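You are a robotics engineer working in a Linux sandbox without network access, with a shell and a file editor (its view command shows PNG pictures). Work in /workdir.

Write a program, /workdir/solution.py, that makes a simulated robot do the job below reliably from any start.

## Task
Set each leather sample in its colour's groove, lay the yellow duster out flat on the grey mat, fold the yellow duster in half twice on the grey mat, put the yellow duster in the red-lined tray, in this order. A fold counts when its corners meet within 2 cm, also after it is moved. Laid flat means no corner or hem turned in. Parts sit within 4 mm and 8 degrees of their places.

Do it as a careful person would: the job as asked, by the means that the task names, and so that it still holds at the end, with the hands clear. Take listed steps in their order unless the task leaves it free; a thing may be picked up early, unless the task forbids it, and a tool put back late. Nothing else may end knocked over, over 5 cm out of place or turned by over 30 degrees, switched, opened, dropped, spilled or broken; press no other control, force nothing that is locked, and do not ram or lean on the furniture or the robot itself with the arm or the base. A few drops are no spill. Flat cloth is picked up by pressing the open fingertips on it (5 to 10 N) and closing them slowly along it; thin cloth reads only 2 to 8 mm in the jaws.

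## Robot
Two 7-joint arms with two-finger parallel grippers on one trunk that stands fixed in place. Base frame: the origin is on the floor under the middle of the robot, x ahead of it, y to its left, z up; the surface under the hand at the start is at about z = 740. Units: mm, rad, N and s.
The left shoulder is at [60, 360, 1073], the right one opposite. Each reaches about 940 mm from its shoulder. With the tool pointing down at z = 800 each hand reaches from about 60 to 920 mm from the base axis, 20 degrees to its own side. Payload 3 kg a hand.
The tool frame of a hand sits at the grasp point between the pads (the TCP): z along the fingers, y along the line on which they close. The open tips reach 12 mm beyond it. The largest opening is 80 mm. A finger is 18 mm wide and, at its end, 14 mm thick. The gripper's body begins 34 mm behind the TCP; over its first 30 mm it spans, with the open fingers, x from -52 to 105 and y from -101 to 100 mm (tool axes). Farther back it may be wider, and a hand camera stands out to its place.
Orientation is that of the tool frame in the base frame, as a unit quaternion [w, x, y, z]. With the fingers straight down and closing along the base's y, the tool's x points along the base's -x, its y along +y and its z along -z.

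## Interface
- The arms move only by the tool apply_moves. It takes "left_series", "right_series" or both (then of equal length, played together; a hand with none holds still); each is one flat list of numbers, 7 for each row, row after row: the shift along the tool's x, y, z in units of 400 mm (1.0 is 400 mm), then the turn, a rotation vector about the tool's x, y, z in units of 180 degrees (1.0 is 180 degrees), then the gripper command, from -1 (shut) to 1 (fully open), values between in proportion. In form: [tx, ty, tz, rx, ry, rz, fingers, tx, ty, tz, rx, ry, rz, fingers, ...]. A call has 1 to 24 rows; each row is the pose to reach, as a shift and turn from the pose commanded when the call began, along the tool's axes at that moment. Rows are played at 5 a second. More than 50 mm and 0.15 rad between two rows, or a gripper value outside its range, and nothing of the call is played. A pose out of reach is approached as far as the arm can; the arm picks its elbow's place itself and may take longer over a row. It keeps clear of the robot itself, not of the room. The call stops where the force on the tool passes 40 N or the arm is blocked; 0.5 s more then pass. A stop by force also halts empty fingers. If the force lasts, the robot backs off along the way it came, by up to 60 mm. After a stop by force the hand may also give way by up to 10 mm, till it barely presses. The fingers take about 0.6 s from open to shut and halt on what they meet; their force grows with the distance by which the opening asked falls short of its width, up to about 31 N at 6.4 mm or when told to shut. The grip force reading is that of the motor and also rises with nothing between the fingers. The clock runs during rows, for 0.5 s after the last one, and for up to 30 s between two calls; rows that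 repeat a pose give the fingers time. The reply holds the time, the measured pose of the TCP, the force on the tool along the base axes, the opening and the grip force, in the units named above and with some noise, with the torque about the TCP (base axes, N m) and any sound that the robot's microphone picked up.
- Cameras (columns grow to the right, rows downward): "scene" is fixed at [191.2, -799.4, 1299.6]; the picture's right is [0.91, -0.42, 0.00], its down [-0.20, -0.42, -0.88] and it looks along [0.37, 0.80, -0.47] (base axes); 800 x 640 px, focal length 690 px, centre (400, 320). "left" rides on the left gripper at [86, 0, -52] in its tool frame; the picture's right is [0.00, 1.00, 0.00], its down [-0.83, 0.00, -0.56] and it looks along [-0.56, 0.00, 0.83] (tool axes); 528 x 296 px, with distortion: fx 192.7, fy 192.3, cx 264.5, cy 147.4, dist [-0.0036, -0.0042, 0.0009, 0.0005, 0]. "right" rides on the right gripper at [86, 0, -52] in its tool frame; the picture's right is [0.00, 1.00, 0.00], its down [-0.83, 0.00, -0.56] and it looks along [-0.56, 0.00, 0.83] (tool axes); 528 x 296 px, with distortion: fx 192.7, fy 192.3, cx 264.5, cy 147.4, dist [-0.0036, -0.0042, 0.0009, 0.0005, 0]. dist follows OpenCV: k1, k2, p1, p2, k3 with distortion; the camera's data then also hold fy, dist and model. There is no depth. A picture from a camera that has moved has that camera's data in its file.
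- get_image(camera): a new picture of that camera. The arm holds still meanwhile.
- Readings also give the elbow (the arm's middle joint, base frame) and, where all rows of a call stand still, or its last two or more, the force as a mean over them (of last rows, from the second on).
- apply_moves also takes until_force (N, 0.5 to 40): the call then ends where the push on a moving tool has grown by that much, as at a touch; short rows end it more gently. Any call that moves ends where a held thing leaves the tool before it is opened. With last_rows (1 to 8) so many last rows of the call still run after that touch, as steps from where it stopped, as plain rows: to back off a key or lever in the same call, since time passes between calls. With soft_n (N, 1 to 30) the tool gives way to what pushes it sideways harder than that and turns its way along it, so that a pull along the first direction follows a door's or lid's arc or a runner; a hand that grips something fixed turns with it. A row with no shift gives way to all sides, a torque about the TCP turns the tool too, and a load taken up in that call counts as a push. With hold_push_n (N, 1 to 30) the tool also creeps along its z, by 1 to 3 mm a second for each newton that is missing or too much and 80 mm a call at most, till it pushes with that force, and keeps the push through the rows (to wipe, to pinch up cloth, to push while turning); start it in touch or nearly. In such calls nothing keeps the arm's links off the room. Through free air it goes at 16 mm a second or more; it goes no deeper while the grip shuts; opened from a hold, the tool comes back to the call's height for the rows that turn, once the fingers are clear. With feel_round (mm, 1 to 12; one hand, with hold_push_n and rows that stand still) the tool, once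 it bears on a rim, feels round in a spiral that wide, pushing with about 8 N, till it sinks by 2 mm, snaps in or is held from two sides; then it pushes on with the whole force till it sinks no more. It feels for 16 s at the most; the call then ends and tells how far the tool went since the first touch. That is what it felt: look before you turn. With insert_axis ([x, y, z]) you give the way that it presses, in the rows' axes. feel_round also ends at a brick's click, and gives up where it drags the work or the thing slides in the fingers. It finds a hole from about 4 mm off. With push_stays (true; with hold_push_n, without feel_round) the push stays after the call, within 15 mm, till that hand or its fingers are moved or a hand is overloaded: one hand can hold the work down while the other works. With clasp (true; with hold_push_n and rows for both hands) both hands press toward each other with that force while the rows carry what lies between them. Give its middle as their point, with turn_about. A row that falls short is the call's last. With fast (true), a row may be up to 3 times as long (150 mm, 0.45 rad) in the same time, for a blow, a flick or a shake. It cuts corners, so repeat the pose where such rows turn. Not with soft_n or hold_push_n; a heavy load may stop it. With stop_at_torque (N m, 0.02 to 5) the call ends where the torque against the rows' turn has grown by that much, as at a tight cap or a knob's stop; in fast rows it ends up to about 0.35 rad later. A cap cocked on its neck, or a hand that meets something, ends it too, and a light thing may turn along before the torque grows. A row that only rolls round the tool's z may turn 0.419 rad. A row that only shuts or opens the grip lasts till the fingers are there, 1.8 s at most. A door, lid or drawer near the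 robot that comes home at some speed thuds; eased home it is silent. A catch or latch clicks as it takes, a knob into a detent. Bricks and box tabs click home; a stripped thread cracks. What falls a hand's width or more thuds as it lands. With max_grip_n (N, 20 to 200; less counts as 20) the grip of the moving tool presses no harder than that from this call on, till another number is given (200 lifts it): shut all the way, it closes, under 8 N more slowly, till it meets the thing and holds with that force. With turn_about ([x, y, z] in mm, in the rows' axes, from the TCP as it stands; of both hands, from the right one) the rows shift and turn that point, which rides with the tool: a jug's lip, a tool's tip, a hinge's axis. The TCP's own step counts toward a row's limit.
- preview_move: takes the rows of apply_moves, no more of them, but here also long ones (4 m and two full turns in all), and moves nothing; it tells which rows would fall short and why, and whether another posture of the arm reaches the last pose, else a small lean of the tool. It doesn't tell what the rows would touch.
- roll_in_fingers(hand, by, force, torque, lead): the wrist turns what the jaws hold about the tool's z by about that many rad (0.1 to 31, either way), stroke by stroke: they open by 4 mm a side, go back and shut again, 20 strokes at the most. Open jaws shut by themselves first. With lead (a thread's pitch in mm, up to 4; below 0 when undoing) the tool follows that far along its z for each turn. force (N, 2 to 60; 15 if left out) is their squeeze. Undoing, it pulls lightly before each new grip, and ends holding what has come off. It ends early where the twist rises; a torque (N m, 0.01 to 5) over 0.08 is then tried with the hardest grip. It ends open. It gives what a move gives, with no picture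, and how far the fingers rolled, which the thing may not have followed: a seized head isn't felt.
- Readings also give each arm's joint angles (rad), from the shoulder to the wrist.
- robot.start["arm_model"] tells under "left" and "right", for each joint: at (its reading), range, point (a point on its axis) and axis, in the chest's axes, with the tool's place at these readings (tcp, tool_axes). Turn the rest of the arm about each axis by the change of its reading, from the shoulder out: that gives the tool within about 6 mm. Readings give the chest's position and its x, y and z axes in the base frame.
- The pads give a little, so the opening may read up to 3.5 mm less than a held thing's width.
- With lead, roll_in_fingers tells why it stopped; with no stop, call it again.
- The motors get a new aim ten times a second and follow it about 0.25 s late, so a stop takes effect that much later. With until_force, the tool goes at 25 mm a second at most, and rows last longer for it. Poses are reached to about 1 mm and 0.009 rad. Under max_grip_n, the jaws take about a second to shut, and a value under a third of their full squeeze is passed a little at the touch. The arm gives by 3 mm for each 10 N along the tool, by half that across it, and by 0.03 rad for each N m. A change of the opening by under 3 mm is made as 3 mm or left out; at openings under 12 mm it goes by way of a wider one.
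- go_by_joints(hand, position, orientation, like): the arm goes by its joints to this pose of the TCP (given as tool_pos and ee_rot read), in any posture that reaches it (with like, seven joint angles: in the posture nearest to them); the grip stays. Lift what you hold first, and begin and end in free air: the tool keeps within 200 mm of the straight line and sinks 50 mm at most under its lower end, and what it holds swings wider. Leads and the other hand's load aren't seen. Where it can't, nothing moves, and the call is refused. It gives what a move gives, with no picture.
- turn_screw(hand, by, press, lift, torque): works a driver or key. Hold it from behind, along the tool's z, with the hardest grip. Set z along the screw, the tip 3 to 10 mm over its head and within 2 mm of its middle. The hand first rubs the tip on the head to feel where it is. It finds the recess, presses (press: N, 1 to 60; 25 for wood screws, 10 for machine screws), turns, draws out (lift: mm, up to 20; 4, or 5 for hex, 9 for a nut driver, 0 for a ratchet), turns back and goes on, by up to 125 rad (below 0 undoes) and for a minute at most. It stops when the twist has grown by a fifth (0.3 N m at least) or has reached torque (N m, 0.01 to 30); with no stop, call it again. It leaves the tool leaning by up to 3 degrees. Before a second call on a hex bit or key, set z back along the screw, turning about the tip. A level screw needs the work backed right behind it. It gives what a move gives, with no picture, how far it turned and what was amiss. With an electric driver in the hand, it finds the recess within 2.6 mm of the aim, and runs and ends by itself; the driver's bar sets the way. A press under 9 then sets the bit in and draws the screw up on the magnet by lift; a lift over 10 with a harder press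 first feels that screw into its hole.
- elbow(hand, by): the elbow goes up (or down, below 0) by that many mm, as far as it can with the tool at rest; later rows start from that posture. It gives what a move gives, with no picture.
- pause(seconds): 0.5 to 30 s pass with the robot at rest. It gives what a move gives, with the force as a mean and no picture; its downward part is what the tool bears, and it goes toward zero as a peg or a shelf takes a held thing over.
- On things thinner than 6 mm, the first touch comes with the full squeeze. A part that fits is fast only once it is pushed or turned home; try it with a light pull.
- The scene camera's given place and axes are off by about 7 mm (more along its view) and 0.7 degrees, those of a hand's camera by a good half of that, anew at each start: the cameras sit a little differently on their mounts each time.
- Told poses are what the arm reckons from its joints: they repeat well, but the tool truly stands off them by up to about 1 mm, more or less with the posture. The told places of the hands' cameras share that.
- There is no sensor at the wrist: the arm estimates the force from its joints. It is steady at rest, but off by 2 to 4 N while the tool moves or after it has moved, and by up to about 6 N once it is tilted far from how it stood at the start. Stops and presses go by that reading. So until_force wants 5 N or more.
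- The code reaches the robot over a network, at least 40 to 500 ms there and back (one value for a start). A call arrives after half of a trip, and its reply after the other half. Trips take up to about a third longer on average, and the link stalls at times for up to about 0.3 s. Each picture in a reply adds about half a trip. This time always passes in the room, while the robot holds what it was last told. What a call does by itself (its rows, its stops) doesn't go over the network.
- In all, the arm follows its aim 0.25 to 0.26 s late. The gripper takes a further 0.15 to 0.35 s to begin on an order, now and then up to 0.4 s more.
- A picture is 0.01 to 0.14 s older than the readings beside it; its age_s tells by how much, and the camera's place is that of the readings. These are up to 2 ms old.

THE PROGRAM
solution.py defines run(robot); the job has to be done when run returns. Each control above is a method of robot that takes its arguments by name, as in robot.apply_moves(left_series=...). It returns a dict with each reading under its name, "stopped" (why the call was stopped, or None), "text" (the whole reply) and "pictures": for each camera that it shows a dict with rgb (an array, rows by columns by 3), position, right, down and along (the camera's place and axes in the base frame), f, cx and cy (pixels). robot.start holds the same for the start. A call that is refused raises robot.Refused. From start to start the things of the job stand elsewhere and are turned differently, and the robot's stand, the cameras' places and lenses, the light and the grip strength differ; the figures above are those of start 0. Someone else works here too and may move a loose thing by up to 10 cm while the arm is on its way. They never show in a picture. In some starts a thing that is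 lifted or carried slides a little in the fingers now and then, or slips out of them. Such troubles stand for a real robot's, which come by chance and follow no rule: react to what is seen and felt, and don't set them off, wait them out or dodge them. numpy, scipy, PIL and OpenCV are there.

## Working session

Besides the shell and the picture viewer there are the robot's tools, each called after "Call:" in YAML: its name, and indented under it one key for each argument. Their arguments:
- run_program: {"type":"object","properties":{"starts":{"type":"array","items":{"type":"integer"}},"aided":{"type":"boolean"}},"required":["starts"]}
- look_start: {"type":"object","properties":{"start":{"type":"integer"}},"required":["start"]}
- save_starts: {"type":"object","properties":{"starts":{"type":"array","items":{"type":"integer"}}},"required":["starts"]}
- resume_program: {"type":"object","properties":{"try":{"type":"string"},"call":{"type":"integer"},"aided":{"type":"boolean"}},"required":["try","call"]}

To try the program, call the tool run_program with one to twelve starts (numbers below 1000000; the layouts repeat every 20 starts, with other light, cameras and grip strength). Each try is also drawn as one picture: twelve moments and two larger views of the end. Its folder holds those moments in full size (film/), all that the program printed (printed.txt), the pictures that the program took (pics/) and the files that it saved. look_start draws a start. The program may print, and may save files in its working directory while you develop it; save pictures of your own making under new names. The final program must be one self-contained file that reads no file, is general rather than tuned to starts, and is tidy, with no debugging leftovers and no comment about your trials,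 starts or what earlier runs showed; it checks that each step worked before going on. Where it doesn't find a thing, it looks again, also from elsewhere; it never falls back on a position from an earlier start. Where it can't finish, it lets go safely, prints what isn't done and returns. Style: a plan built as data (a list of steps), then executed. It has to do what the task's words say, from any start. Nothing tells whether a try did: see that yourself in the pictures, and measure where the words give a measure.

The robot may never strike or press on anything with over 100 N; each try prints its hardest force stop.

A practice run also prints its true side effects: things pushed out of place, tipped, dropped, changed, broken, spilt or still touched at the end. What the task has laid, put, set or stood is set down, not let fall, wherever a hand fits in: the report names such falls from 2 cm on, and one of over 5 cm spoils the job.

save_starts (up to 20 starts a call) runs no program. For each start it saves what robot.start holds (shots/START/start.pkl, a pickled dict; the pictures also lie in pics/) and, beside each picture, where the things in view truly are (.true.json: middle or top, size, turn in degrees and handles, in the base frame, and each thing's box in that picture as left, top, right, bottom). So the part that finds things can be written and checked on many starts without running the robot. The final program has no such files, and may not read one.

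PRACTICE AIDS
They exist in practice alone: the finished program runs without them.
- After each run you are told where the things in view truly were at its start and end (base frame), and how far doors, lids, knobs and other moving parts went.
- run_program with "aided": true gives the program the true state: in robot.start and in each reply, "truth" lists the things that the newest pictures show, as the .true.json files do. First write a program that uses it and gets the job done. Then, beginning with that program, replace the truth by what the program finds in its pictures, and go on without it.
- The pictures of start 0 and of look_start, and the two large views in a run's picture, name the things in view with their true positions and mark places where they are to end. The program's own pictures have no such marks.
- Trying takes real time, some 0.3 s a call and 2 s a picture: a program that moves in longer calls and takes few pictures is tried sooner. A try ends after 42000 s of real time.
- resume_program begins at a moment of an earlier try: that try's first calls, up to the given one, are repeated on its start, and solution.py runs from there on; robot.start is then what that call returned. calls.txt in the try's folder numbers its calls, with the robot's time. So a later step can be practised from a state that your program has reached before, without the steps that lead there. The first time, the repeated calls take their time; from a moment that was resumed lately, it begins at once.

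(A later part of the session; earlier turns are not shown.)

```bash
cd /workdir; cat src/shape.py; cat src/debug.py src/xr.py
```

```text
# ---------------------------------------------------------------- seeing: duster and tray

DUSTER_SIDE = 298.0
TRAY_HALF_SIZE, TRAY_WALL, TRAY_FLOOR, TRAY_HEIGHT = 100.0, 6.0, 4.0, 24.0


class Corner(namedtuple("Corner", "tip hems runs blunt")):
    """A corner of an outline: the ways of its two edges, how far each runs straight, and how much its tip lacks."""

    @property
    def angle(self):
        return math.degrees(math.acos(np.clip(self.hems[0] @ self.hems[1], -1, 1)))

    @property
    def flaw(self):
        """How much, roughly in mm, it differs from a square corner that lies flat."""
        return self.blunt + max(abs(self.angle - 90) - 5, 0) / 2

    def edge_toward(self, point):
        """Which of the two edges leads toward the point."""
        return int(np.argmax(np.array(self.hems) @ (point[:2] - self.tip)))

    def inward(self, edge):
        """The direction from that edge into the cloth."""
        return leftward(self.hems[edge]) * (1 if edge == 0 else -1)


class Hem(namedtuple("Hem", "ends along outward")):
    """A side of the sheet: the corner for each hand, the way from the right one to the left one, and the way out."""

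    @property
    def middle(self):
        return (self.ends["left"].tip + self.ends["right"].tip) / 2

    @property
    def flaw(self):
        """How much, roughly in mm, it differs from a whole hem that lies flat."""
        left, right = self.ends["left"], self.ends["right"]
        return left.flaw + right.flaw + max(DUSTER_SIDE - 6 - length(left.tip - right.tip), 0) / 1.5

    def turn(self, sign):
        """The turn of the left (sign 1) or right (-1) hand at which it faces the other along the hem."""
        return wrap(bearing(self.along) - 90) - sign * 90, 0, 0


class Outline:
    """The duster's silhouette from above, as points 2 mm apart, counter-clockwise."""

    SPACING = 2.0

    def __init__(self, border, whole, view, z):
        walked = np.r_[0, np.cumsum(np.linalg.norm(np.diff(border, axis=0, append=border[:1]), axis=1))]
        steps = np.arange(0, walked[-1], self.SPACING)
        self.points = np.stack([np.interp(steps, walked[:-1], border[:, i]) for i in (0, 1)], -1)
        self.whole, self.view, self.z = whole, view, z
        moments = cv2.moments(self.points.astype(np.float32))
        self.middle = vec(moments["m10"], moments["m01"]) / moments["m00"]
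        self.cover = moments["m00"] / DUSTER_SIDE ** 2

    def farthest(self, direction):
        return self.points[np.argmax(self.points @ direction[:2])]

    def nearest(self, point):
        return self.points[np.argmin(np.linalg.norm(self.points - point[:2], axis=1))]

    def corner(self, near, reach=60.0):
        """The corner at the outline's point nearest to near, from lines along the next reach mm on both sides."""
        index = np.argmin(np.linalg.norm(self.points - near[:2], axis=1))
        lines, runs = [], []
        for sense in (1, -1):
            ahead = np.roll(self.points, -index, axis=0)[::sense][:len(self.points) // 2]
            part = ahead[min(5, len(ahead) - 3):round(reach / self.SPACING)]
            way = np.linalg.svd(part - part.mean(0))[2][0]
            lines.append((part.mean(0), way * np.sign(way @ (part[-1] - part[0]))))
            runs.append(self.straight_run(ahead[3:]))
        (first, first_way), (second, second_way) = lines
        tip = self.points[index]
        if abs(first_way @ second_way) < 0.8:
            tip = first + first_way * ((second - first) @ leftward(second_way)) / (first_way @ leftward(second_way))
        return Corner(tip, (first_way, second_way), runs, np.linalg.norm(self.points - tip, axis=1).min())

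    @staticmethod
    def straight_run(points):
        """How far the points follow a nearly straight line from the first."""
        run = 0.0
        for count in range(6, len(points), 3):
            chord = points[count] - points[0]
            if np.abs((points[:count] - points[0]) @ leftward(unit(chord))).max() > 3 + length(chord) / 25:
                break
            run = length(chord)
        return run

    def box(self):
        """The pose, within 45 degrees of the base's axes, and the size of the tightest rectangle round the outline."""
        yaw = wrap(cv2.minAreaRect(self.points.astype(np.float32))[2], 90)
        own = local(self.points, vec(0, 0, yaw))
        return np.r_[placed((own.max(0) + own.min(0)) / 2, vec(0, 0, yaw)), yaw], np.ptp(own, axis=0)

    def box_corners(self):
        """The outline's corners by their place: {(x sign, y sign): Corner}."""
        yaw = self.box()[0][2]
        return {signs: self.corner(self.farthest(placed(signs, vec(0, 0, yaw))), 80)
                for signs in ((1, 1), (-1, 1), (-1, -1), (1, -1))}

    def hems(self):
        """The outline's sides by their place; at the left and right ones, that side's hand has the far corner."""
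        corners, hems = self.box_corners(), {}
        for place, left, right in (("far", (1, 1), (1, -1)), ("near", (-1, 1), (-1, -1)),
                                   ("left", (1, 1), (-1, 1)), ("right", (-1, -1), (1, -1))):
            way = corners[left].tip - corners[right].tip
            along = way / max(length(way), 1e-6)
            hems[place] = Hem({"left": corners[left], "right": corners[right]}, along,
                              leftward(along) * (-1 if place == "far" else 1))
        return hems

    def skew(self):
        """How far the far hem lies to the left of where it would in a rectangle."""
        far, near = (self.hems()[place] for place in ("far", "near"))
        return (far.middle - near.middle) @ unit(far.along + near.along)

    def dent(self):
        """How far the outline strays from the straight lines between its four corners."""
        tips = np.array([corner.tip for corner in self.box_corners().values()], np.float32)
        return max(abs(cv2.pointPolygonTest(tips, tuple(point), True)) for point in self.points[::3])

    def inner_edges(self):
        """The area (square mm) of dark lines well inside the outline, as cast by a turned-in corner or a short layer."""
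        plan = Plan(self.view, self.middle, 400, self.z, 1.0)
        light = np.log(plan.rgb.mean(-1) + 8)
        xx, xy, yy = (ndimage.gaussian_filter(light, 1.8, order=order) for order in ((2, 0), (1, 1), (0, 2)))
        hollow = (xx + yy) / 2 + np.hypot((xx - yy) / 2, xy)
        cells = np.round(self.points - plan.origin)[:, ::-1].astype(np.int32)
        depth = ndimage.distance_transform_edt(cv2.fillPoly(np.zeros(light.shape, np.uint8), [cells], 1))
        return int(np.sum((hollow > 0.0062) & (depth > 14)))


def is_yellow(rgb):
    _, red, yellow = np.moveaxis(tones(rgb), -1, 0)
    return (red > -0.15) & (yellow - 1.5 * np.maximum(red, 0.1) > 0.36)


def hanging_length(view, top):
    """How far the duster hangs down from the point, as seen from the side; what is above the picture counts as cloth."""
    drops, sideways = np.arange(150, 400, 2), at(leftward(unit((top - view.eye)[:2])), 0)
    pixels = view.project(top + np.arange(-80, 81, 2)[:, None] * sideways - drops[:, None, None] * vec(0, 0, 1))
    return drops[(view.shows(pixels) & is_yellow(view.colours(pixels))).sum(1) > 1].max(initial=200)


def trace_duster(view, z):
    """The outline of the duster in a view, taken at the level z, or None."""
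    plan = Plan(view, view.eye, 1200, z, 1.5)
    yellow = plan.seen & is_yellow(plan.rgb)
    labels, count = ndimage.label(ndimage.binary_opening(yellow, iterations=2))
    sizes = np.bincount(labels.ravel())[1:] * plan.scale ** 2
    if count == 0 or sizes.max() < 3000:
        return None
    cloth = ndimage.binary_fill_holes(labels == 1 + np.argmax(sizes))
    cloth = ndimage.binary_dilation(cloth, iterations=4, mask=yellow)
    # On the dark mat the true edge lies where the colour is half way, which is farther in.
    shine = plan.rgb[..., :2].mean(-1) - plan.rgb[..., 2]
    cloth &= (shine > 0.5 * ndimage.maximum_filter(shine, 7)) | ndimage.binary_erosion(cloth, iterations=3)
    border = max(cv2.findContours(cloth.astype(np.uint8), cv2.RETR_EXTERNAL, cv2.CHAIN_APPROX_NONE)[0], key=len)
    border = ndimage.gaussian_filter1d(plan.point(border[:, 0, ::-1]), 1.0, axis=0, mode="wrap")
    return Outline(border, plan.seen[ndimage.binary_dilation(cloth, iterations=3)].all(), view, z)


def spot_tray(view, table):
    """The pose of the tray with the red lining, or None."""
    plan = Plan(view, view.eye, 1200, table + TRAY_FLOOR, 2.5)
    light, red, yellow = np.moveaxis(tones(plan.rgb), -1, 0)
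    lining = plan.seen & (red > 0.38) & (yellow < red - 0.05) & (light < view.white() - 0.7)

    def shape(points):
        distance = square_distance(points, TRAY_HALF_SIZE - TRAY_WALL)
        return share((distance < 0) & (distance > -20)) - share((distance > 0) & (distance < 12))

    pose, score = plan.peak(*plan.match(lining, shape, 160, range(-45, 45, 2)))
    spot_tray.info = score  #DBG
    return pose if score > 0.4 else None


# ---------------------------------------------------------------- DEBUG
import pickle, sys, base64, traceback, time as _time
_T0 = _time.time()
np.set_printoptions(precision=2, suppress=True, linewidth=200)
import builtins
_log = open('log.txt', 'w')
def print(*a, **k): builtins.print(*a, **k, file=_log, flush=True)
_look, _move = Arms.look, Arms.move
DBG = {'n': 0, 'truth': {}, 'tag': None}
def _note(r):
    for t in (r.get('truth') or []): DBG['truth'][t['name']] = t
def look(self, side, tag=None):
    r = self.robot.get_image(camera=side); _note(r)
    p = r['pictures'][side]; d = dict(p)
    d['reading'] = {k: v for k, v in self.reading.items() if k not in ('pictures', 'text', 'truth')}
    d['truth'] = r.get('truth'); d['mount'] = self.mount[side]; d['gain'] = self.gain[side]; d['side'] = side; d['grip'] = self.grip[side]
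    f = sys._getframe(1)
    while f.f_code.co_name in ('lies_flat', 'look_from', 'look_down', 'survey', 'glance', 'seen', 'handle'): f = f.f_back
    name = '%03d_%s_%s' % (DBG['n'], side[0], tag or f.f_code.co_name.strip('<>')); DBG['n'] += 1
    pickle.dump(d, open(name + '.pkl', 'wb'))
    v = View(p, self.mount[side], self.gain[side]); v.name = name
    return v
def move(self, ways, *a, **k):
    b4 = {s: self.pos(s) for s in ways}
    try:
        r = _move(self, ways, *a, **k)
        return r
    except Hitch as e:
        f = sys._getframe(1); st = []
        while f and len(st) < 4: st.append(f'{f.f_code.co_name}:{f.f_lineno}'); f = f.f_back
        print('STOP', self.reading['time_s'], st, str(e)[:110])
        if 'its limit' in str(e): print('FORCE', [(s, b4[s], self.pos(s), self.turn(s).round(), self.width(s), self.reading[s + '_ft_force'], self.reading[s + '_joint angles']) for s in ways], str(e)[110:400])
        raise
    finally:
        _note(self.reading)
Arms.look, Arms.move = look, move
def T(name):
    for k, t in DBG['truth'].items():
        if k.startswith(name): return t
NAMES = ('tan', 'black', 'red l', 'teal', 'brown', 'silver', 'pink')
def tpose(n):
    t = T(NAMES[n]); return t and np.r_[placed(vec(-4.1, 0), vec(*t['centre'][:2], t['yaw'])), t['yaw']]
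def dbg_board():
    B = T('grooved'); bp = vec(*B['centre'][:2], B['yaw'])
    for n in range(7):
        t = T(NAMES[n])
        if t: print(NAMES[n][:3], (local(tpose(n), bp) - (GROOVE_APEXES[n], 0)).round(1), wrap(t['yaw'] - B['yaw']), t['tilt'], t['foot_top_z'][1] - B['foot_top_z'][1], end=' | ')
    print()
def ckpt(tag, *objs):
    a = objs[0].arms; a.wait()
    skip = ('arms', 'site', 'robot', 'reading', 'sorter')
    st = [{k: (('Board', tuple(v)) if isinstance(v, Board) else v) for k, v in vars(o).items() if k not in skip} for o in (a,) + objs]
    pickle.dump({'t': a.reading['time_s'], 'st': st, 'pos': np.r_[a.pos('left'), a.pos('right')], 'only': False}, open(f'ck_{tag}.state', 'wb'))
def restore(blob, *objs):
    a = objs[0].arms; a.wait()
    for c in pickle.loads(base64.b64decode(blob)):
        if length(c['pos'] - np.r_[a.pos('left'), a.pos('right')]) < 1.0 or c['only']:
            for o, s in zip((a,) + objs, c['st']):
                for k, v in s.items(): setattr(o, k, Board(*v[1]) if isinstance(v, tuple) and len(v) and isinstance(v[0], str) and v[0] == 'Board' else v)
            return
def dbg_corner(tip):
    c = np.array(T('yellow')['own_corners']); d = np.linalg.norm(c[:, :2] - tip, axis=1)
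    return '#%d:%.0f' % (d.argmin(), d.min())
def offs():
    c = np.array(T('yellow')['own_corners']); o = DBG.get('order')
    if o is None: return ''
    B2, T2, T1, B1 = c[o]; f = lambda v: '%d,%d,%d' % tuple(v)
    if length(B1 - B2) > 150: return 'T2 %s T1 %s' % (f(T2 - B2), f(T1 - B1))
    return 'T2 %s T1 %s B1 %s max %.0f' % (f(T2 - B2), f(T1 - B2), f(B1 - B2), np.linalg.norm(c[:, None] - c, axis=-1).max())
def tell(f, tag, side='left'):
    f.arms.look(side, tag); print('(%s %s)' % (tag, offs()), end=' ')
def dbg_cloth(f, o=None):
    t = T('yellow'); c = np.array(t['own_corners'])
    if t['lies_open'] > 0.9: DBG['order'] = [int(np.argmax(c[:, :2] @ d)) for d in ((1, 1), (-1, 1), (-1, -1), (1, -1))]
    s = '[%d' % (DBG['n'] - 1)
    if o is not None:
        s += ' %.2f' % o.cover
        if o.cover > 0.925 or f.folds: s += ' %dx%d %s d%.0f f%s' % (*o.box()[1], 'r%d' % o.inner_edges() if f.folds else 'k%.0f' % o.skew(), o.dent(), ','.join('%.0f' % k.flaw for k in o.box_corners().values()))
    if f.folds: s += ' ' + offs()
    print(s + ']', end=' ')
def quick(robot):
    _note(robot.start)
    site = Site(robot); fo = Folder(site)
    site.stand_back(); site.arms.go('left', vantage(vec(540, 100, 740), 470, 0, grip=44)); v = site.arms.look('left')
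    m = T('grey mat'); site.mat = vec(*m['top'][:2], wrap(m['yaw'], 90)); site.contact = {'left': 754.1, 'right': 754.1}
    site.arms.gain['left'] = grey_gain(v, site.mat, 742)
    B = T('grooved'); site.board = vec(*B['centre'][:2], B['yaw']); t = T('red-lined'); site.tray = vec(*t['centre'][:2], wrap(t['yaw'], 90))
    return site, fo
def scene(a, tag):
    r = a.robot.get_image(camera='scene'); _note(r); cv2.imwrite('sc_%s.png' % tag, np.asarray(r['pictures']['scene']['rgb'])[..., ::-1])
    c = np.array(T('yellow')['own_corners']); s = [x for x in SIDES if a.grip[x] < 8]
def closeups(f, tip, inward):
    f.site.stand_back(['right'])
    f.site.travel('left', vantage(at(tip + 15 * inward, 746), 150, 0, 23, 44), 60); f.arms.look('left', 'close')
    f.site.travel('left', vantage(at(tip + 15 * inward, 746), 150, 0, 23, 44)._replace(pos=at(tip + 5 * inward, 800), turn=(bearing(inward), 0, 0)), 60); f.arms.look('left', 'oblique')
def resume(robot, folds):
    _note(robot.start)
    site = Site(robot); fo = Folder(site); a = site.arms
    f = np.array(robot.get_image(camera='scene')['pictures']['scene']['position'])
    CAL = min(CALS, key=lambda c: length(c['f'] - f))
    for s in SIDES: a.mount[s], a.gain[s] = map(np.array, CAL[s])
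    DBG['truth'].update(CAL['truth']); a.look('left')
    m = T('grey mat'); site.mat = vec(*m['top'][:2], wrap(m['yaw'], 90)); site.contact = dict(CAL['contact']); site.calibrated = True
    B = T('grooved'); site.board = vec(*B['centre'][:2], B['yaw']); t = T('red-lined'); site.tray = vec(*t['centre'][:2], wrap(t['yaw'], 90))
    DBG['order'] = ([None] + [o for t, o in CAL['order'] if t <= robot.start['time_s']])[-1]
    fo.folds = folds; fo.spot = np.array(T('yellow')['own_corners']).mean(0)[:2]
    return site, fo, a
def snap(fo, tag, side='left'):
    fo.arms.look(side, tag); dbg_cloth(fo); scene(fo.arms, tag)
def gaps():
    c = np.array(T('yellow')['own_corners']); return sorted(round(length(c[i] - c[j])) for i, j in ((0, 3), (1, 2), (0, 1), (2, 3), (0, 2), (1, 3)))
def rel():
    c = np.array(T('yellow')['own_corners']); print('   rel', (c - c.mean(0)).round().astype(int).tolist())
def snap(fo, tag, side='left', sc=False):
    fo.arms.look(side, tag); print(tag, end=' '); dbg_cloth(fo)
    if sc: scene(fo.arms, tag)
def cs(): print('   ', str(np.array(T('yellow')['own_corners']).astype(int).tolist()).replace(', ', ' '))
P = {}
```

```bash
cd /workdir; cat src/samples.py; tail -5 solution.py
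```

```text
# ---------------------------------------------------------------- the samples

Hold = namedtuple("Hold", "pose drop")     # a held sample's pose in the hand's level frame; its underside below the TCP


class Sorter:
    """Sets the samples in their grooves, with the right hand."""

    HAND = "right"
    SEARCH_SPOTS = ((-70, -290), (140, -290), (130, -60), (-70, -60), (140, -480), (-70, -480), (30, 120))
    BITE = 4.0          # the fingertips' height over a held sample's underside
    CARRY = 62.0        # the TCP's height over the table while a sample is carried
    OPENING = 16.0
    USUAL_LEAN, MOST_LEAN = 12, 20

    def __init__(self, site):
        self.site, self.arms = site, site.arms
        self.board = None
        self.dots = None
        self.loose = []     # where loose samples were last seen
        self.vain = []      # where a close look has shown no sample
        self.stray = None   # the pose of a sample that lies on top of the board
        self.filled = set()
        self.pressed = set()    # the filled grooves whose samples have been felt to lie deep enough
        self.sure = False   # whether the board has been checked since a sample was last handled
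        self.slid = False

    @property
    def empty(self):
        return [number for number in range(len(GROOVE_APEXES)) if number not in self.filled]

    def look_from(self, pose):
        self.site.travel(self.HAND, pose, self.CARRY)
        return self.arms.look(self.HAND)

    def hand_yaw(self, sample_yaw):
        """The hand's yaw for taking a sample, such that the wrist is at ease when it is over the grooves."""
        at_board = 30 + wrap(self.board.pose[2] + 60, 180)
        return yaw_facing(self.HAND, heading(at_board + sample_yaw - self.board.pose[2]))

    # ---- the board

    def view_board(self, board):
        """Looks down on the board at its supposed pose. Returns the view, or None if the board isn't there."""
        view = self.look_from(vantage(at(board.pose, board.top), 210, 30 + wrap(board.pose[2] + 60, 180)))
        rough = spot_board(view, self.site.table, board.pose)
        if rough is None or length((rough.pose - board.pose)[:2]) > 30:
            return None
        board = board._replace(pose=rough.pose)
        if self.empty:
            board = fit_board(view, board, self.empty, 1.5 * len(self.empty))
        if board is None:
            return None
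        self.board, self.site.board = board, board.pose
        return view

    def find_board(self):
        """Finds the board, where it was last seen or by looking round, and returns a view of it from above."""
        view = self.board and self.view_board(self.board)
        for spot in self.SEARCH_SPOTS:
            if view is None:
                rough = spot_board(self.look_from(vantage(self.site.point(*spot), 340, 0)), self.site.table)
                view = rough and self.view_board(rough)
        if view is None:
            raise Hitch("the grooved board is not found")
        return view

    def check_board(self):
        """Reads the dots' colours, and sees which grooves hold their samples and whether one lies on the wood."""
        view = self.find_board()
        if self.dots is None:
            self.dots = self.board.dot_tones(view)
        for number, (dot, contents) in enumerate(zip(self.dots, self.board.groove_tones(view))):
            if tone_gap(dot, GROOVE_TONE) > 0.3:
                there = np.all(tone_gap(contents, dot) < tone_gap(contents, GROOVE_TONE))
                self.filled = self.filled | {number} if there else self.filled - {number}
        self.stray = spot_stray(view, self.board)
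        if self.stray is not None:
            self.filled -= {number for number in self.filled
                            if length((self.board.groove(number)[0] - self.stray)[:2]) < 12}
        self.pressed &= self.filled
        self.sure = True
        print('check', sorted(self.filled), 'stray %.2f' % spot_stray.info)  #DBG

    def seated(self, count):
        return self.sure and self.stray is None and len(self.pressed) >= count

    def still_seated(self):
        self.site.stand_back(["left"])
        self.check_board()
        return self.seated(len(GROOVE_APEXES))

    # ---- finding a sample

    def is_loose(self, sample):
        off_board = square_distance(local(sample.pose, self.board.pose), BOARD_HALF_SIZE) > 3
        least = 0.6 if on_mat(sample.pose, self.site.mat) < 0 else 0.75
        return off_board and sample.quality > least and min(faded_gap(sample.tone, dot) for dot in self.dots) < 0.25

    def find_samples(self):
        """Looks round till as many loose samples are seen as there are empty grooves."""
        site, seen = self.site, []
        for count, spot in enumerate(self.SEARCH_SPOTS, 1):
            view = self.look_from(vantage(site.point(*spot), 340, 0))
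            if site.leaflet is None:
                site.leaflet = spot_leaflet(view, site.mat, site.table)
            seen += [sample for sample in spot_samples(view, site.mat, site.table, view.eye, 640)
                     if self.is_loose(sample) and all(length((sample.pose - pose)[:2]) > 25 for pose in self.vain)]
            seen.sort(key=lambda sample: -sample.quality)
            seen = [one for i, one in enumerate(seen)
                    if all(length((one.pose - other.pose)[:2]) > 15 for other in seen[:i])]
            if len(seen) >= len(self.empty) and count > 1:
                break
        self.loose = [sample.pose for sample in seen[:len(self.empty)]]
        print('seen', len(seen), count, site.leaflet)  #DBG
        if not self.loose:
            self.vain = []
            raise Hitch("no loose sample is found")

    def room(self, grasp):
        """How far the hand would stay from the leaflet at this grasp; none if the arm can't reach it."""
        feasible = -100 < grasp.turn[0] < 195 and within_reach(self.HAND, grasp)
        return self.site.clearance(grasp.pos, grasp.turn) if feasible else -math.inf

    def close_look(self, pose):
        """Measures the sample last seen at the pose, from straight over it. Returns it and its groove's number."""
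        site = self.site
        for _ in range(3):
            yaw = 45 + wrap(pose[2] + 45, 180)
            if -100 < self.hand_yaw(pose[2]) < 195:
                yaw = self.hand_yaw(pose[2])
            over = site.clear_of_leaflet(at(pose[:2] + 12 * heading(yaw), site.table + 85))
            view = self.look_from(To(over, (yaw, 0, 0), self.OPENING))
            sample = fit_sample(view, pose, site.mat, site.table)
            if not (sample and self.is_loose(sample)):
                near = filter(self.is_loose, spot_samples(view, site.mat, site.table, pose, 360))
                sample = min(near, key=lambda sample: length((sample.pose - pose)[:2]), default=None)
            if sample is None:
                break
            pose, change = sample.pose, sample.pose - pose
            if length(change[:2]) < 12 and abs(wrap(change[2])) < 12:
                self.loose = [other for other in self.loose if length((other - pose)[:2]) > 15]
                return pose, int(np.argmin(tone_gap(sample.tone, self.dots)))
        self.vain.append(pose)
        raise Hitch("a sample is not where it was seen")

    def rake(self, pose):
        """Draws a sample a little away from the leaflet with the shut fingertips, but never against the mat's edge."""
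        site, arms, hand = self.site, self.arms, self.HAND
        spine = placed(arc_points(np.linspace(-1, 1, 44) * SAMPLE_HALF_LENGTH), pose)
        back = -heading(site.leaflet[2])
        pull = min(12 - self.room(self.roomiest_grasp(pose, self.USUAL_LEAN)), 28)
        while pull > 4 and on_mat(spine + pull * back, site.mat).min() < 12:
            pull -= 2
        if pull <= 4:
            return False
        spine = local(spine, site.leaflet)
        hooks = [vec(spine[np.abs(spine[:, 1] - y) < 17, 0].max() + 14, y) for y in spine[:, 1]]
        hook = min(hooks, key=lambda hook: 10 * max(hook[0] + 7, 0) + abs(hook[1] - spine[:, 1].mean()))
        hook[0] = min(hook[0], -9)
        turn = (site.leaflet[2], -11, 0)
        start = at(placed(hook, site.leaflet), site.table + 4) - TIP * attitude(turn)[:, 2]
        site.travel(hand, To(start + (0, 0, 16), turn, 0), self.CARRY)
        arms.go(hand, To(start), step=3, until_force=6)
        arms.go(hand, To(arms.pos(hand) + at((pull + 2) * back, 0)), step=4, until_force=12)
        print('rake', hook, pull, arms.pos(hand) - start)  #DBG
        arms.go(hand, To(arms.pos(hand) - at(2 * back, -20)))
        return True

    def fetch(self, pose):
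        """Moves a sample that can't be taken as its groove needs it to the mat. Returns where to look for it."""
        if self.room(self.roomiest_grasp(pose, self.USUAL_LEAN)) < 2 and self.rake(pose):
            return pose
        grasps = [self.roomiest_grasp(pose, lean) for lean in range(self.MOST_LEAN + 1)]
        grasp = next((grasp for grasp in grasps if self.room(grasp) > 2), grasps[-1])
        if self.room(grasp) < -5:
            raise Hitch("a sample lies too close to the leaflet")
        print('fetch', grasp.turn, self.room(grasp), end=' ')  #DBG
        self.take(grasp)
        yaw = 30 if abs(wrap(grasp.turn[0] - self.hand_yaw(pose[2]))) < 90 else -60
        return np.r_[self.set_on_mat((yaw, grasp.turn[1], 0)), pose[2] + yaw - grasp.turn[0]]

    def next_sample(self):
        """The pose of a loose sample that the upright hand can take, and its groove's number."""
        if not self.loose:
            self.find_samples()
        self.loose.sort(key=lambda pose: (min(self.room(self.grasp(pose)), 15), -length((pose - self.board.pose)[:2])))
        pose = self.loose.pop()
        for _ in range(6):
            pose, number = self.close_look(pose)
            if self.room(self.grasp(pose)) > 6:
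                return pose, number
            pose = self.fetch(pose)
        raise Hitch("a sample can't be brought into the open")

    # ---- picking up

    def grasp(self, pose):
        site = self.site
        height = ground_under(pose, site.mat, site.table) + self.BITE + TIP
        return To(at(pose, height), (self.hand_yaw(pose[2]), 0, 0), self.OPENING)

    def roomiest_grasp(self, pose, lean):
        """The better of the two grasps of a sample with the hand leaning away from the leaflet."""
        site, grasps = self.site, []
        away = vec(-1, 0) if site.leaflet is None else -heading(site.leaflet[2])
        shoulder = at(pose, ground_under(pose, site.mat, site.table) + 0.75 * SAMPLE_HEIGHT)
        for offset in (90, -90):
            turn = leaning((yaw_facing(self.HAND, heading(pose[2] + offset)), 0, 0), away, lean)
            axes = attitude(turn)
            tips = shoulder + np.array([(x, y, 0) for x in (-9, 9) for y in (-18, 18)]) @ axes.T
            ground = site.table + MAT_THICKNESS * (on_mat(tips, site.mat) < 2)
            depth = min(np.min(tips[:, 2] - ground) - 0.4, 0.75 * SAMPLE_HEIGHT - self.BITE)
            grasps.append(To(shoulder + (depth - TIP) * axes[:, 2], turn, 13))
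        return max(grasps, key=lambda grasp: min(self.room(grasp), 20) - abs(grasp.turn[0] - 45) / 100)

    def take(self, grasp):
        """Lowers the open fingers to the grasp, or as far as they go, shuts them and lifts what they hold."""
        site, arms, hand = self.site, self.arms, self.HAND
        above = grasp.pos - 14 * attitude(grasp.turn)[:, 2]
        site.travel(hand, grasp._replace(pos=above), self.CARRY)
        arms.go(hand, grasp, step=4, until_force=7)
        short = arms.pos(hand)[2] - grasp.pos[2]
        self.sure = False
        arms.go(hand, To(grip=4), To(grip=0))
        print('took %.1f' % short, arms.width(hand), end=' ')  #DBG
        if not 1.5 < arms.width(hand) < 12:
            raise Hitch("the fingers did not close on the sample")
        lifted = at(above, site.table + self.CARRY)
        arms.go(hand, To(above), To(lifted), To(site.clear_of_leaflet(lifted)), step=20)
        return short

    def pick(self, pose):
        """Takes a sample by its middle, and measures how it sits in the fingers."""
        site, arms, hand = self.site, self.arms, self.HAND
        grasp = self.grasp(pose)
        drop = TIP + self.BITE + self.take(grasp)
        frame = np.r_[arms.pos(hand)[:2], arms.turn(hand)[0]]

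        def posed(change):
            yaw = frame[2] + wrap(pose[2] - grasp.turn[0]) + math.degrees(change[0] / ARC_RADIUS)
            grip = frame[:2] + change[1] * leftward(heading(frame[2]))
            return np.r_[grip - placed(arc_points(change[0]), vec(0, 0, yaw)), yaw]

        seen = fit_outline(arms.look(hand), site.mat, site.table, arms.pos(hand)[2] - drop, posed, 2)
        held = seen.pose if seen and seen.quality > 0.6 else posed(np.zeros(2))
        # A shift of a millimetre or two may as well be the picture's error; a larger one is a slip.
        held -= (held - posed(np.zeros(2))) * np.clip((4 - length((held - frame)[:2])) / 4, 0, 0.45)
        hold = Hold(np.r_[local(held, frame), held[2] - frame[2]], drop)
        print('hold', hold.pose.round(1), '%.1f' % drop, seen and round(seen.quality, 2), end=' ')  #DBG
        return hold

    def take_off_board(self, pose):
        """Moves a sample that lies badly on the board to the mat, where it can be taken properly."""
        turn = (45 + wrap(pose[2] + 45, 180), 0, 0)
        self.take(To(at(pose, self.board.top + TIP + 1.5), turn, 14))
        self.loose.append(np.r_[self.set_on_mat(turn), pose[2]])

    # ---- setting down

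    def over_groove(self, number, hold, height, aside=0.0):
        """The hand's pose that has the held sample's underside at that height over the top of its groove."""
        groove, top = self.board.groove(number)
        yaw = yaw_facing(self.HAND, heading(groove[2] - hold.pose[2]))
        spot = placed(vec(aside, 0), groove) - placed(hold.pose[:2], vec(0, 0, yaw))
        return To(at(spot, top + height + hold.drop), (yaw, 0, 0))

    def aim(self, number, hold):
        """Holds the sample beside its groove and measures the board from there; False if the board has moved."""
        view = self.look_from(self.over_groove(number, hold, 14, aside=11))
        rough = spot_board(view, self.site.table, self.board.pose)
        board = rough and np.array_equal(rough.pose, self.board.pose) and fit_board(view, self.board, self.empty, 1.0)
        print('aim %.2f' % spot_board.info, board and (board.pose - self.board.pose).round(1), *fit_board.info, end=' ')  #DBG
        self.board = board or self.board
        return bool(board)

    def insert(self, number, hold):
        arms, hand = self.arms, self.HAND
        if not self.aim(number, hold):
            self.find_board()
            self.aim(number, hold)
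        home = self.over_groove(number, hold, TIP + 1.2 - hold.drop)
        arms.go(hand, self.over_groove(number, hold, 8), self.over_groove(number, hold, 3))
        arms.go(hand, home, step=2, until_force=5)
        print('short %.1f' % (arms.pos(hand)[2] - home.pos[2]), 'w', arms.width(hand), end=' ')  #DBG
        if arms.pos(hand)[2] > home.pos[2] + 2.2 or arms.width(hand) < 1.5:
            raise Hitch("the sample did not go into its groove")
        self.release()
        self.filled.add(number)

    def release(self):
        here = self.arms.pos(self.HAND)
        self.arms.go(self.HAND, To(here + (0, 0, 0.5), grip=12), To(here + (0, 0, 20)))

    def set_on_mat(self, turn):
        """Sets the held sample on a free spot of the mat, and returns that spot."""
        site, arms, hand = self.site, self.arms, self.HAND
        spots = [site.point(x, y) for x in (60, 0, 120) for y in (-60, 0, 60)]
        others = self.loose + [self.board.pose]
        spot = max(spots, key=lambda spot: min(min(length(spot[:2] - other[:2]) for other in others), 170))
        site.travel(hand, To(spot + (0, 0, TIP + 16), turn), self.CARRY)
        arms.go(hand, To(spot + (0, 0, TIP + 2)), step=2, until_force=5)
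        self.release()
        return spot[:2]

    def let_go(self):
        """Sets down on the mat whatever the hand holds, and leaves the hand open in free air."""
        site, arms, hand = self.site, self.arms, self.HAND
        if arms.grip[hand] < 8 and 1.5 < arms.width(hand) < 14:
            self.set_on_mat((arms.turn(hand)[0], 0, 0))
            self.loose = []
        here = arms.pos(hand)
        arms.go(hand, To(at(here, max(here[2], site.table + self.CARRY)), grip=self.OPENING))

    def press_home(self, number):
        """Presses on both ends of a sample in its groove. Tells whether it then lies at its proper depth."""
        site, arms, hand = self.site, self.arms, self.HAND
        groove, top = self.board.groove(number)
        spot, turn = placed(vec(4.5, 0), groove), (45 + wrap(groove[2] - 45, 180), 0, 0)
        level = top + SAMPLE_HEIGHT - GROOVE_DEPTH + TIP
        site.travel(hand, To(at(spot, level + 10), turn, 50), BOARD_HEIGHT + 28)
        for _ in range(2):
            felt = arms.touch(hand, spot, turn, level - 2.5, level + 8)
            print('%.1f' % (felt[2] - level), end=' ')  #DBG
            if felt[2] < level + 2.8:
                break
            shifts = [placed(vec(x, y), vec(0, 0, groove[2])) for x, y in ((0, 2), (0, -2), (1.5, 0), (-1.5, 0), (0, 0))]
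            arms.go(hand, *(To(felt + at(shift, -1)) for shift in shifts), To(at(spot, level + 10)), step=2)
            self.sure = False
        arms.go(hand, To(at(spot, level + 12)))
        return felt[2] < level + 2.8

    def set_next(self):
        """Sets one more sample in its groove, and checks it by touch and by sight."""
        if not self.sure:
            self.check_board()
        if self.stray is not None:
            self.take_off_board(self.stray)
        elif self.empty and self.filled == self.pressed:
            pose, number = self.next_sample()
            print(NAMES[number][:3], 't %.0f' % self.arms.reading['time_s'], end=' ')  #DBG
            self.filled.discard(number)
            self.pressed.discard(number)
            self.insert(number, self.pick(pose))
        for number in self.filled - self.pressed:
            if self.press_home(number):
                self.pressed.add(number)
            else:
                self.take_off_board(self.board.groove(number)[0])
        self.check_board()

    # ---- making room for the duster

    def intrusion(self):
        """How far the board reaches into the part of the mat that the duster needs."""
        return self.site.extent(self.board.pose, BOARD_HALF_SIZE)[1] + 138

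    def has_made_room(self):
        return self.slid or self.intrusion() < 8

    def make_room(self):
        """Slides the board a little way off the mat with the shut fingertips."""
        site, arms, hand, pose = self.site, self.arms, self.HAND, self.board.pose
        away = heading(site.mat[2] - 90)
        reach = next(reach for reach in range(200) if square_distance(local(pose[:2] - reach * away, pose), BOARD_HALF_SIZE) > 0)
        start, turn = at(pose[:2] - (reach + 20) * away, site.contact[hand] + 4), (site.mat[2] + 90, 0, 0)
        site.travel(hand, To(start, turn, 0), self.CARRY)
        self.slid = True
        arms.go(hand, To(start + at((9 + min(self.intrusion(), 34)) * away, 0)), step=4, until_force=15)
        arms.go(hand, To(arms.pos(hand) - at(10 * away, 0)), To(site.raised(hand)))
        self.check_board()
        print('slid', self.board.pose - pose, self.intrusion())  #DBG
    for cycle in range(3):
        fo.folds = 0; fo.outline = None
        print(execute([s._replace(attempts=n) for s, n in zip(plan[9:13], (7, 2, 2, 1))])[:1] and 'UNDONE', site.arms.reading['time_s'])
  except Exception as e: print(traceback.format_exc()[-400:])
  print(round(_time.time() - _T0))
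```

Call:
run_program:
  starts: [48,41,52,44,46]
  aided: true

```text
start 48: the program ran to its end; ended at 1777 s after 789 calls; force stops 0; side effects: none; picture: runs/111_start48/film.png
truly, at the start (base frame, mm): grooved sample board middle [512.0, -200.0, 748.0], turned 109.0 degrees; tan leather sample middle [776.0, -293.0, 745.0], turned -94.0 degrees; black leather sample middle [656.0, -348.0, 745.0], turned -92.0 degrees; red leather sample middle [795.0, -345.0, 745.0], turned -91.0 degrees; teal leather sample middle [474.0, -371.0, 745.0], turned -101.0 degrees; brown studded leather sample middle [714.0, -391.0, 745.0], turned 93.0 degrees; silver glitter leather sample middle [668.0, -302.0, 745.0], turned -100.0 degrees; pink glitter leather sample middle [775.0, -244.0, 745.0], turned 105.0 degrees; yellow duster middle [827.0, 297.0, 759.0], its own corners [[906.0, 349.0, 741.0], [915.0, 251.0, 748.0], [754.0, 309.0, 743.0], [841.0, 380.0, 741.0]], 26% lying open; grey mat top [617.0, 10.0, 742.0], turned 90.0 degrees; cloth tray top [532.0, 339.0, 744.0], turned -91.0 degrees; red-lined tray middle [532.0, 339.0, 752.0], turned -91.0 degrees; folded teal t-shirt middle [573.0, -552.0, 771.0], turned -89.0 degrees; folded teal t-shirt middle [576.0, -548.0, 750.0], turned -91.0 degrees
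truly, at the end (base frame, mm): grooved sample board middle [510.0, -233.0, 748.0], turned 105.0 degrees; tan leather sample middle [776.0, -293.0, 745.0], turned -94.0 degrees; black leather sample middle [656.0, -348.0, 745.0], turned -92.0 degrees; red leather sample middle [795.0, -345.0, 745.0], turned -91.0 degrees; teal leather sample middle [474.0, -371.0, 745.0], turned -101.0 degrees; brown studded leather sample middle [714.0, -391.0, 745.0], turned 93.0 degrees; silver glitter leather sample middle [668.0, -302.0, 745.0], turned -100.0 degrees; pink glitter leather sample middle [775.0, -244.0, 745.0], turned 105.0 degrees; yellow duster middle [612.0, 124.0, 758.0], its own corners [[577.0, 97.0, 749.0], [562.0, 135.0, 766.0], [662.0, 146.0, 745.0], [575.0, 152.0, 758.0]], 17% lying open; grey mat top [617.0, 10.0, 742.0], turned 90.0 degrees; cloth tray top [532.0, 339.0, 744.0], turned -91.0 degrees; folded teal t-shirt middle [573.0, -552.0, 771.0], turned -89.0 degrees; folded teal t-shirt middle [576.0, -548.0, 750.0], turned -91.0 degrees; pink tin middle [557.0, -755.0, 755.0], turned -90.0 degrees; red-lined tray middle [532.0, 339.0, 752.0], turned -91.0 degrees

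start 41: the program ran to its end; ended at 1472 s after 679 calls; force stops 0; side effects: none; picture: runs/111_start41/film.png
truly, at the start (base frame, mm): grooved sample board middle [433.0, -259.0, 746.0], turned -90.0 degrees; tan leather sample middle [560.0, -304.0, 745.0], turned -87.0 degrees; black leather sample middle [591.0, -261.0, 745.0], turned -99.0 degrees; red leather sample middle [718.0, -211.0, 745.0], turned 113.0 degrees; teal leather sample middle [556.0, -182.0, 745.0], turned 87.0 degrees; brown studded leather sample middle [698.0, -369.0, 745.0], turned 178.0 degrees; silver glitter leather sample middle [576.0, -218.0, 745.0], turned -87.0 degrees; pink glitter leather sample middle [730.0, -284.0, 745.0], turned 75.0 degrees; yellow duster middle [765.0, 397.0, 757.0], its own corners [[869.0, 419.0, 741.0], [850.0, 343.0, 752.0], [676.0, 407.0, 741.0], [736.0, 492.0, 742.0]], 26% lying open; grey mat top [567.0, 60.0, 742.0], turned 90.0 degrees; cloth tray top [470.0, 390.0, 744.0], turned -90.0 degrees; red-lined tray middle [470.0, 390.0, 752.0], turned -90.0 degrees; folded teal t-shirt middle [523.0, -502.0, 771.0], turned -89.0 degrees; sample leaflet middle [911.0, -151.0, 873.0], turned -91.0 degrees; folded teal t-shirt middle [526.0, -498.0, 750.0], turned -91.0 degrees; blue-lined tray middle [732.0, -505.0, 750.0], turned -90.0 degrees
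truly, at the end (base frame, mm): grooved sample board middle [433.0, -259.0, 746.0], turned -90.0 degrees; tan leather sample middle [560.0, -304.0, 745.0], turned -87.0 degrees; black leather sample middle [591.0, -261.0, 745.0], turned -99.0 degrees; red leather sample middle [718.0, -211.0, 745.0], turned 113.0 degrees; teal leather sample middle [556.0, -182.0, 745.0], turned 87.0 degrees; brown studded leather sample middle [698.0, -369.0, 745.0], turned 178.0 degrees; silver glitter leather sample middle [576.0, -218.0, 745.0], turned -87.0 degrees; pink glitter leather sample middle [730.0, -284.0, 745.0], turned 75.0 degrees; yellow duster middle [469.0, 366.0, 748.0], its own corners [[410.0, 295.0, 746.0], [407.0, 295.0, 745.0], [387.0, 314.0, 757.0], [401.0, 295.0, 751.0]], 27% lying open; grey mat top [567.0, 60.0, 742.0], turned 90.0 degrees; cloth tray top [470.0, 390.0, 744.0], turned -90.0 degrees; red-lined tray middle [470.0, 390.0, 752.0], turned -90.0 degrees; folded teal t-shirt middle [523.0, -502.0, 771.0], turned -89.0 degrees; folded teal t-shirt middle [526.0, -498.0, 750.0], turned -91.0 degrees; pink tin middle [507.0, -705.0, 755.0], turned -90.0 degrees; blue-lined tray middle [732.0, -505.0, 750.0], turned -90.0 degrees

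start 52: the program ran to its end; ended at 1928 s after 851 calls; force stops 2, the hardest at 54 N; side effects: none; picture: runs/111_start52/film.png
truly, at the start (base frame, mm): grooved sample board middle [358.0, -151.0, 748.0], turned 107.0 degrees; tan leather sample middle [635.0, -360.0, 745.0], turned 64.0 degrees; black leather sample middle [515.0, -279.0, 745.0], turned -91.0 degrees; red leather sample middle [630.0, -275.0, 745.0], turned 91.0 degrees; teal leather sample middle [551.0, -185.0, 745.0], turned -93.0 degrees; brown studded leather sample middle [495.0, -333.0, 745.0], turned -116.0 degrees; silver glitter leather sample middle [548.0, -241.0, 745.0], turned -88.0 degrees; pink glitter leather sample middle [647.0, -195.0, 745.0], turned 137.0 degrees; yellow duster middle [670.0, 343.0, 758.0], its own corners [[750.0, 363.0, 741.0], [762.0, 293.0, 752.0], [581.0, 367.0, 741.0], [661.0, 433.0, 741.0]], 25% lying open; grey mat top [467.0, 60.0, 742.0], turned 90.0 degrees; cloth tray top [373.0, 379.0, 744.0], turned -86.0 degrees; sample leaflet middle [817.0, -173.0, 873.0], turned -90.0 degrees; red-lined tray middle [373.0, 379.0, 752.0], turned -86.0 degrees; folded teal t-shirt middle [422.0, -502.0, 771.0], turned -89.0 degrees; folded teal t-shirt middle [425.0, -498.0, 750.0], turned -91.0 degrees; blue-lined tray middle [632.0, -505.0, 750.0], turned -90.0 degrees
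truly, at the end (base frame, mm): grooved sample board middle [356.0, -186.0, 748.0], turned 104.0 degrees; tan leather sample middle [635.0, -360.0, 745.0], turned 64.0 degrees; black leather sample middle [515.0, -279.0, 745.0], turned -91.0 degrees; red leather sample middle [630.0, -275.0, 745.0], turned 91.0 degrees; teal leather sample middle [551.0, -185.0, 745.0], turned -93.0 degrees; brown studded leather sample middle [495.0, -333.0, 745.0], turned -116.0 degrees; silver glitter leather sample middle [548.0, -241.0, 745.0], turned -88.0 degrees; pink glitter leather sample middle [647.0, -195.0, 745.0], turned 137.0 degrees; yellow duster middle [373.0, 343.0, 749.0], its own corners [[307.0, 276.0, 750.0], [307.0, 268.0, 752.0], [289.0, 286.0, 759.0], [324.0, 272.0, 759.0]], 27% lying open; grey mat top [467.0, 60.0, 742.0], turned 90.0 degrees; cloth tray top [369.0, 352.0, 745.0], turned -89.0 degrees; red-lined tray middle [369.0, 352.0, 753.0], turned -89.0 degrees; folded teal t-shirt middle [422.0, -502.0, 771.0], turned -89.0 degrees; folded teal t-shirt middle [425.0, -498.0, 750.0], turned -91.0 degrees; blue-lined tray middle [632.0, -505.0, 750.0], turned -90.0 degrees; pink tin middle [407.0, -705.0, 755.0], turned -90.0 degrees

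start 44: the program ran to its end; ended at 1454 s after 729 calls; force stops 0; side effects: none; picture: runs/111_start44/film.png
truly, at the start (base frame, mm): grooved sample board middle [403.0, -454.0, 746.0], turned -87.0 degrees; tan leather sample middle [704.0, -443.0, 745.0], turned -90.0 degrees; black leather sample middle [551.0, -465.0, 745.0], turned -84.0 degrees; red leather sample middle [651.0, -532.0, 745.0], turned -103.0 degrees; teal leather sample middle [554.0, -370.0, 745.0], turned 71.0 degrees; brown studded leather sample middle [546.0, -520.0, 745.0], turned -117.0 degrees; silver glitter leather sample middle [545.0, -428.0, 745.0], turned -90.0 degrees; pink glitter leather sample middle [699.0, -375.0, 745.0], turned -87.0 degrees; yellow duster middle [703.0, 198.0, 756.0], its own corners [[764.0, 268.0, 741.0], [796.0, 193.0, 741.0], [627.0, 170.0, 741.0], [678.0, 280.0, 741.0]], 26% lying open; grey mat top [517.0, -140.0, 742.0], turned 90.0 degrees; cloth tray top [435.0, 183.0, 744.0], turned -90.0 degrees; red-lined tray middle [435.0, 183.0, 752.0], turned -90.0 degrees; folded teal t-shirt middle [473.0, -702.0, 771.0], turned -89.0 degrees
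truly, at the end (base frame, mm): grooved sample board middle [403.0, -454.0, 746.0], turned -87.0 degrees; tan leather sample middle [704.0, -443.0, 745.0], turned -90.0 degrees; black leather sample middle [551.0, -465.0, 745.0], turned -84.0 degrees; red leather sample middle [651.0, -532.0, 745.0], turned -103.0 degrees; teal leather sample middle [554.0, -370.0, 745.0], turned 71.0 degrees; brown studded leather sample middle [546.0, -520.0, 745.0], turned -117.0 degrees; silver glitter leather sample middle [545.0, -428.0, 745.0], turned -90.0 degrees; pink glitter leather sample middle [699.0, -375.0, 745.0], turned -87.0 degrees; yellow duster middle [438.0, 169.0, 747.0], its own corners [[386.0, 89.0, 746.0], [379.0, 89.0, 745.0], [373.0, 101.0, 755.0], [386.0, 89.0, 745.0]], 26% lying open; grey mat top [517.0, -140.0, 742.0], turned 90.0 degrees; cloth tray top [435.0, 183.0, 744.0], turned -90.0 degrees; red-lined tray middle [435.0, 183.0, 752.0], turned -90.0 degrees; folded teal t-shirt middle [473.0, -702.0, 771.0], turned -89.0 degrees; folded teal t-shirt middle [476.0, -698.0, 750.0], turned -91.0 degrees; blue-lined tray middle [682.0, -705.0, 750.0], turned -90.0 degrees

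start 46: the program ran to its end; ended at 1854 s after 807 calls; force stops 0; side effects: none; picture: runs/111_start46/film.png
truly, at the start (base frame, mm): grooved sample board middle [345.0, -317.0, 748.0], turned -80.0 degrees; tan leather sample middle [697.0, -302.0, 745.0], turned 176.0 degrees; black leather sample middle [543.0, -418.0, 745.0], turned -80.0 degrees; red leather sample middle [642.0, -485.0, 745.0], turned -106.0 degrees; teal leather sample middle [505.0, -327.0, 745.0], turned -99.0 degrees; brown studded leather sample middle [439.0, -485.0, 745.0], turned -79.0 degrees; silver glitter leather sample middle [499.0, -376.0, 745.0], turned -85.0 degrees; pink glitter leather sample middle [604.0, -336.0, 745.0], turned -35.0 degrees; yellow duster middle [638.0, 241.0, 757.0], its own corners [[724.0, 275.0, 741.0], [723.0, 190.0, 741.0], [563.0, 280.0, 741.0], [645.0, 333.0, 741.0]], 22% lying open; grey mat top [467.0, -90.0, 742.0], turned 90.0 degrees; cloth tray top [387.0, 206.0, 744.0], turned -91.0 degrees; red-lined tray middle [387.0, 206.0, 752.0], turned -91.0 degrees; sample leaflet middle [816.0, -305.0, 873.0], turned -90.0 degrees; folded teal t-shirt middle [423.0, -652.0, 771.0], turned -89.0 degrees
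truly, at the end (base frame, mm): grooved sample board middle [344.0, -334.0, 748.0], turned -82.0 degrees; tan leather sample middle [697.0, -302.0, 745.0], turned 176.0 degrees; black leather sample middle [543.0, -418.0, 745.0], turned -80.0 degrees; red leather sample middle [642.0, -485.0, 745.0], turned -106.0 degrees; teal leather sample middle [505.0, -327.0, 745.0], turned -99.0 degrees; brown studded leather sample middle [439.0, -485.0, 745.0], turned -79.0 degrees; silver glitter leather sample middle [499.0, -376.0, 745.0], turned -85.0 degrees; pink glitter leather sample middle [604.0, -336.0, 745.0], turned -35.0 degrees; yellow duster middle [386.0, 185.0, 748.0], its own corners [[324.0, 116.0, 758.0], [320.0, 119.0, 761.0], [308.0, 126.0, 754.0], [323.0, 115.0, 745.0]], 26% lying open; grey mat top [467.0, -90.0, 742.0], turned 90.0 degrees; cloth tray top [387.0, 209.0, 744.0], turned -90.0 degrees; red-lined tray middle [387.0, 209.0, 752.0], turned -90.0 degrees; folded teal t-shirt middle [423.0, -652.0, 771.0], turned -89.0 degrees; folded teal t-shirt middle [426.0, -648.0, 750.0], turned -91.0 degrees; blue-lined tray middle [632.0, -655.0, 750.0], turned -90.0 degrees; pink tin middle [407.0, -855.0, 755.0], turned -90.0 degrees
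```

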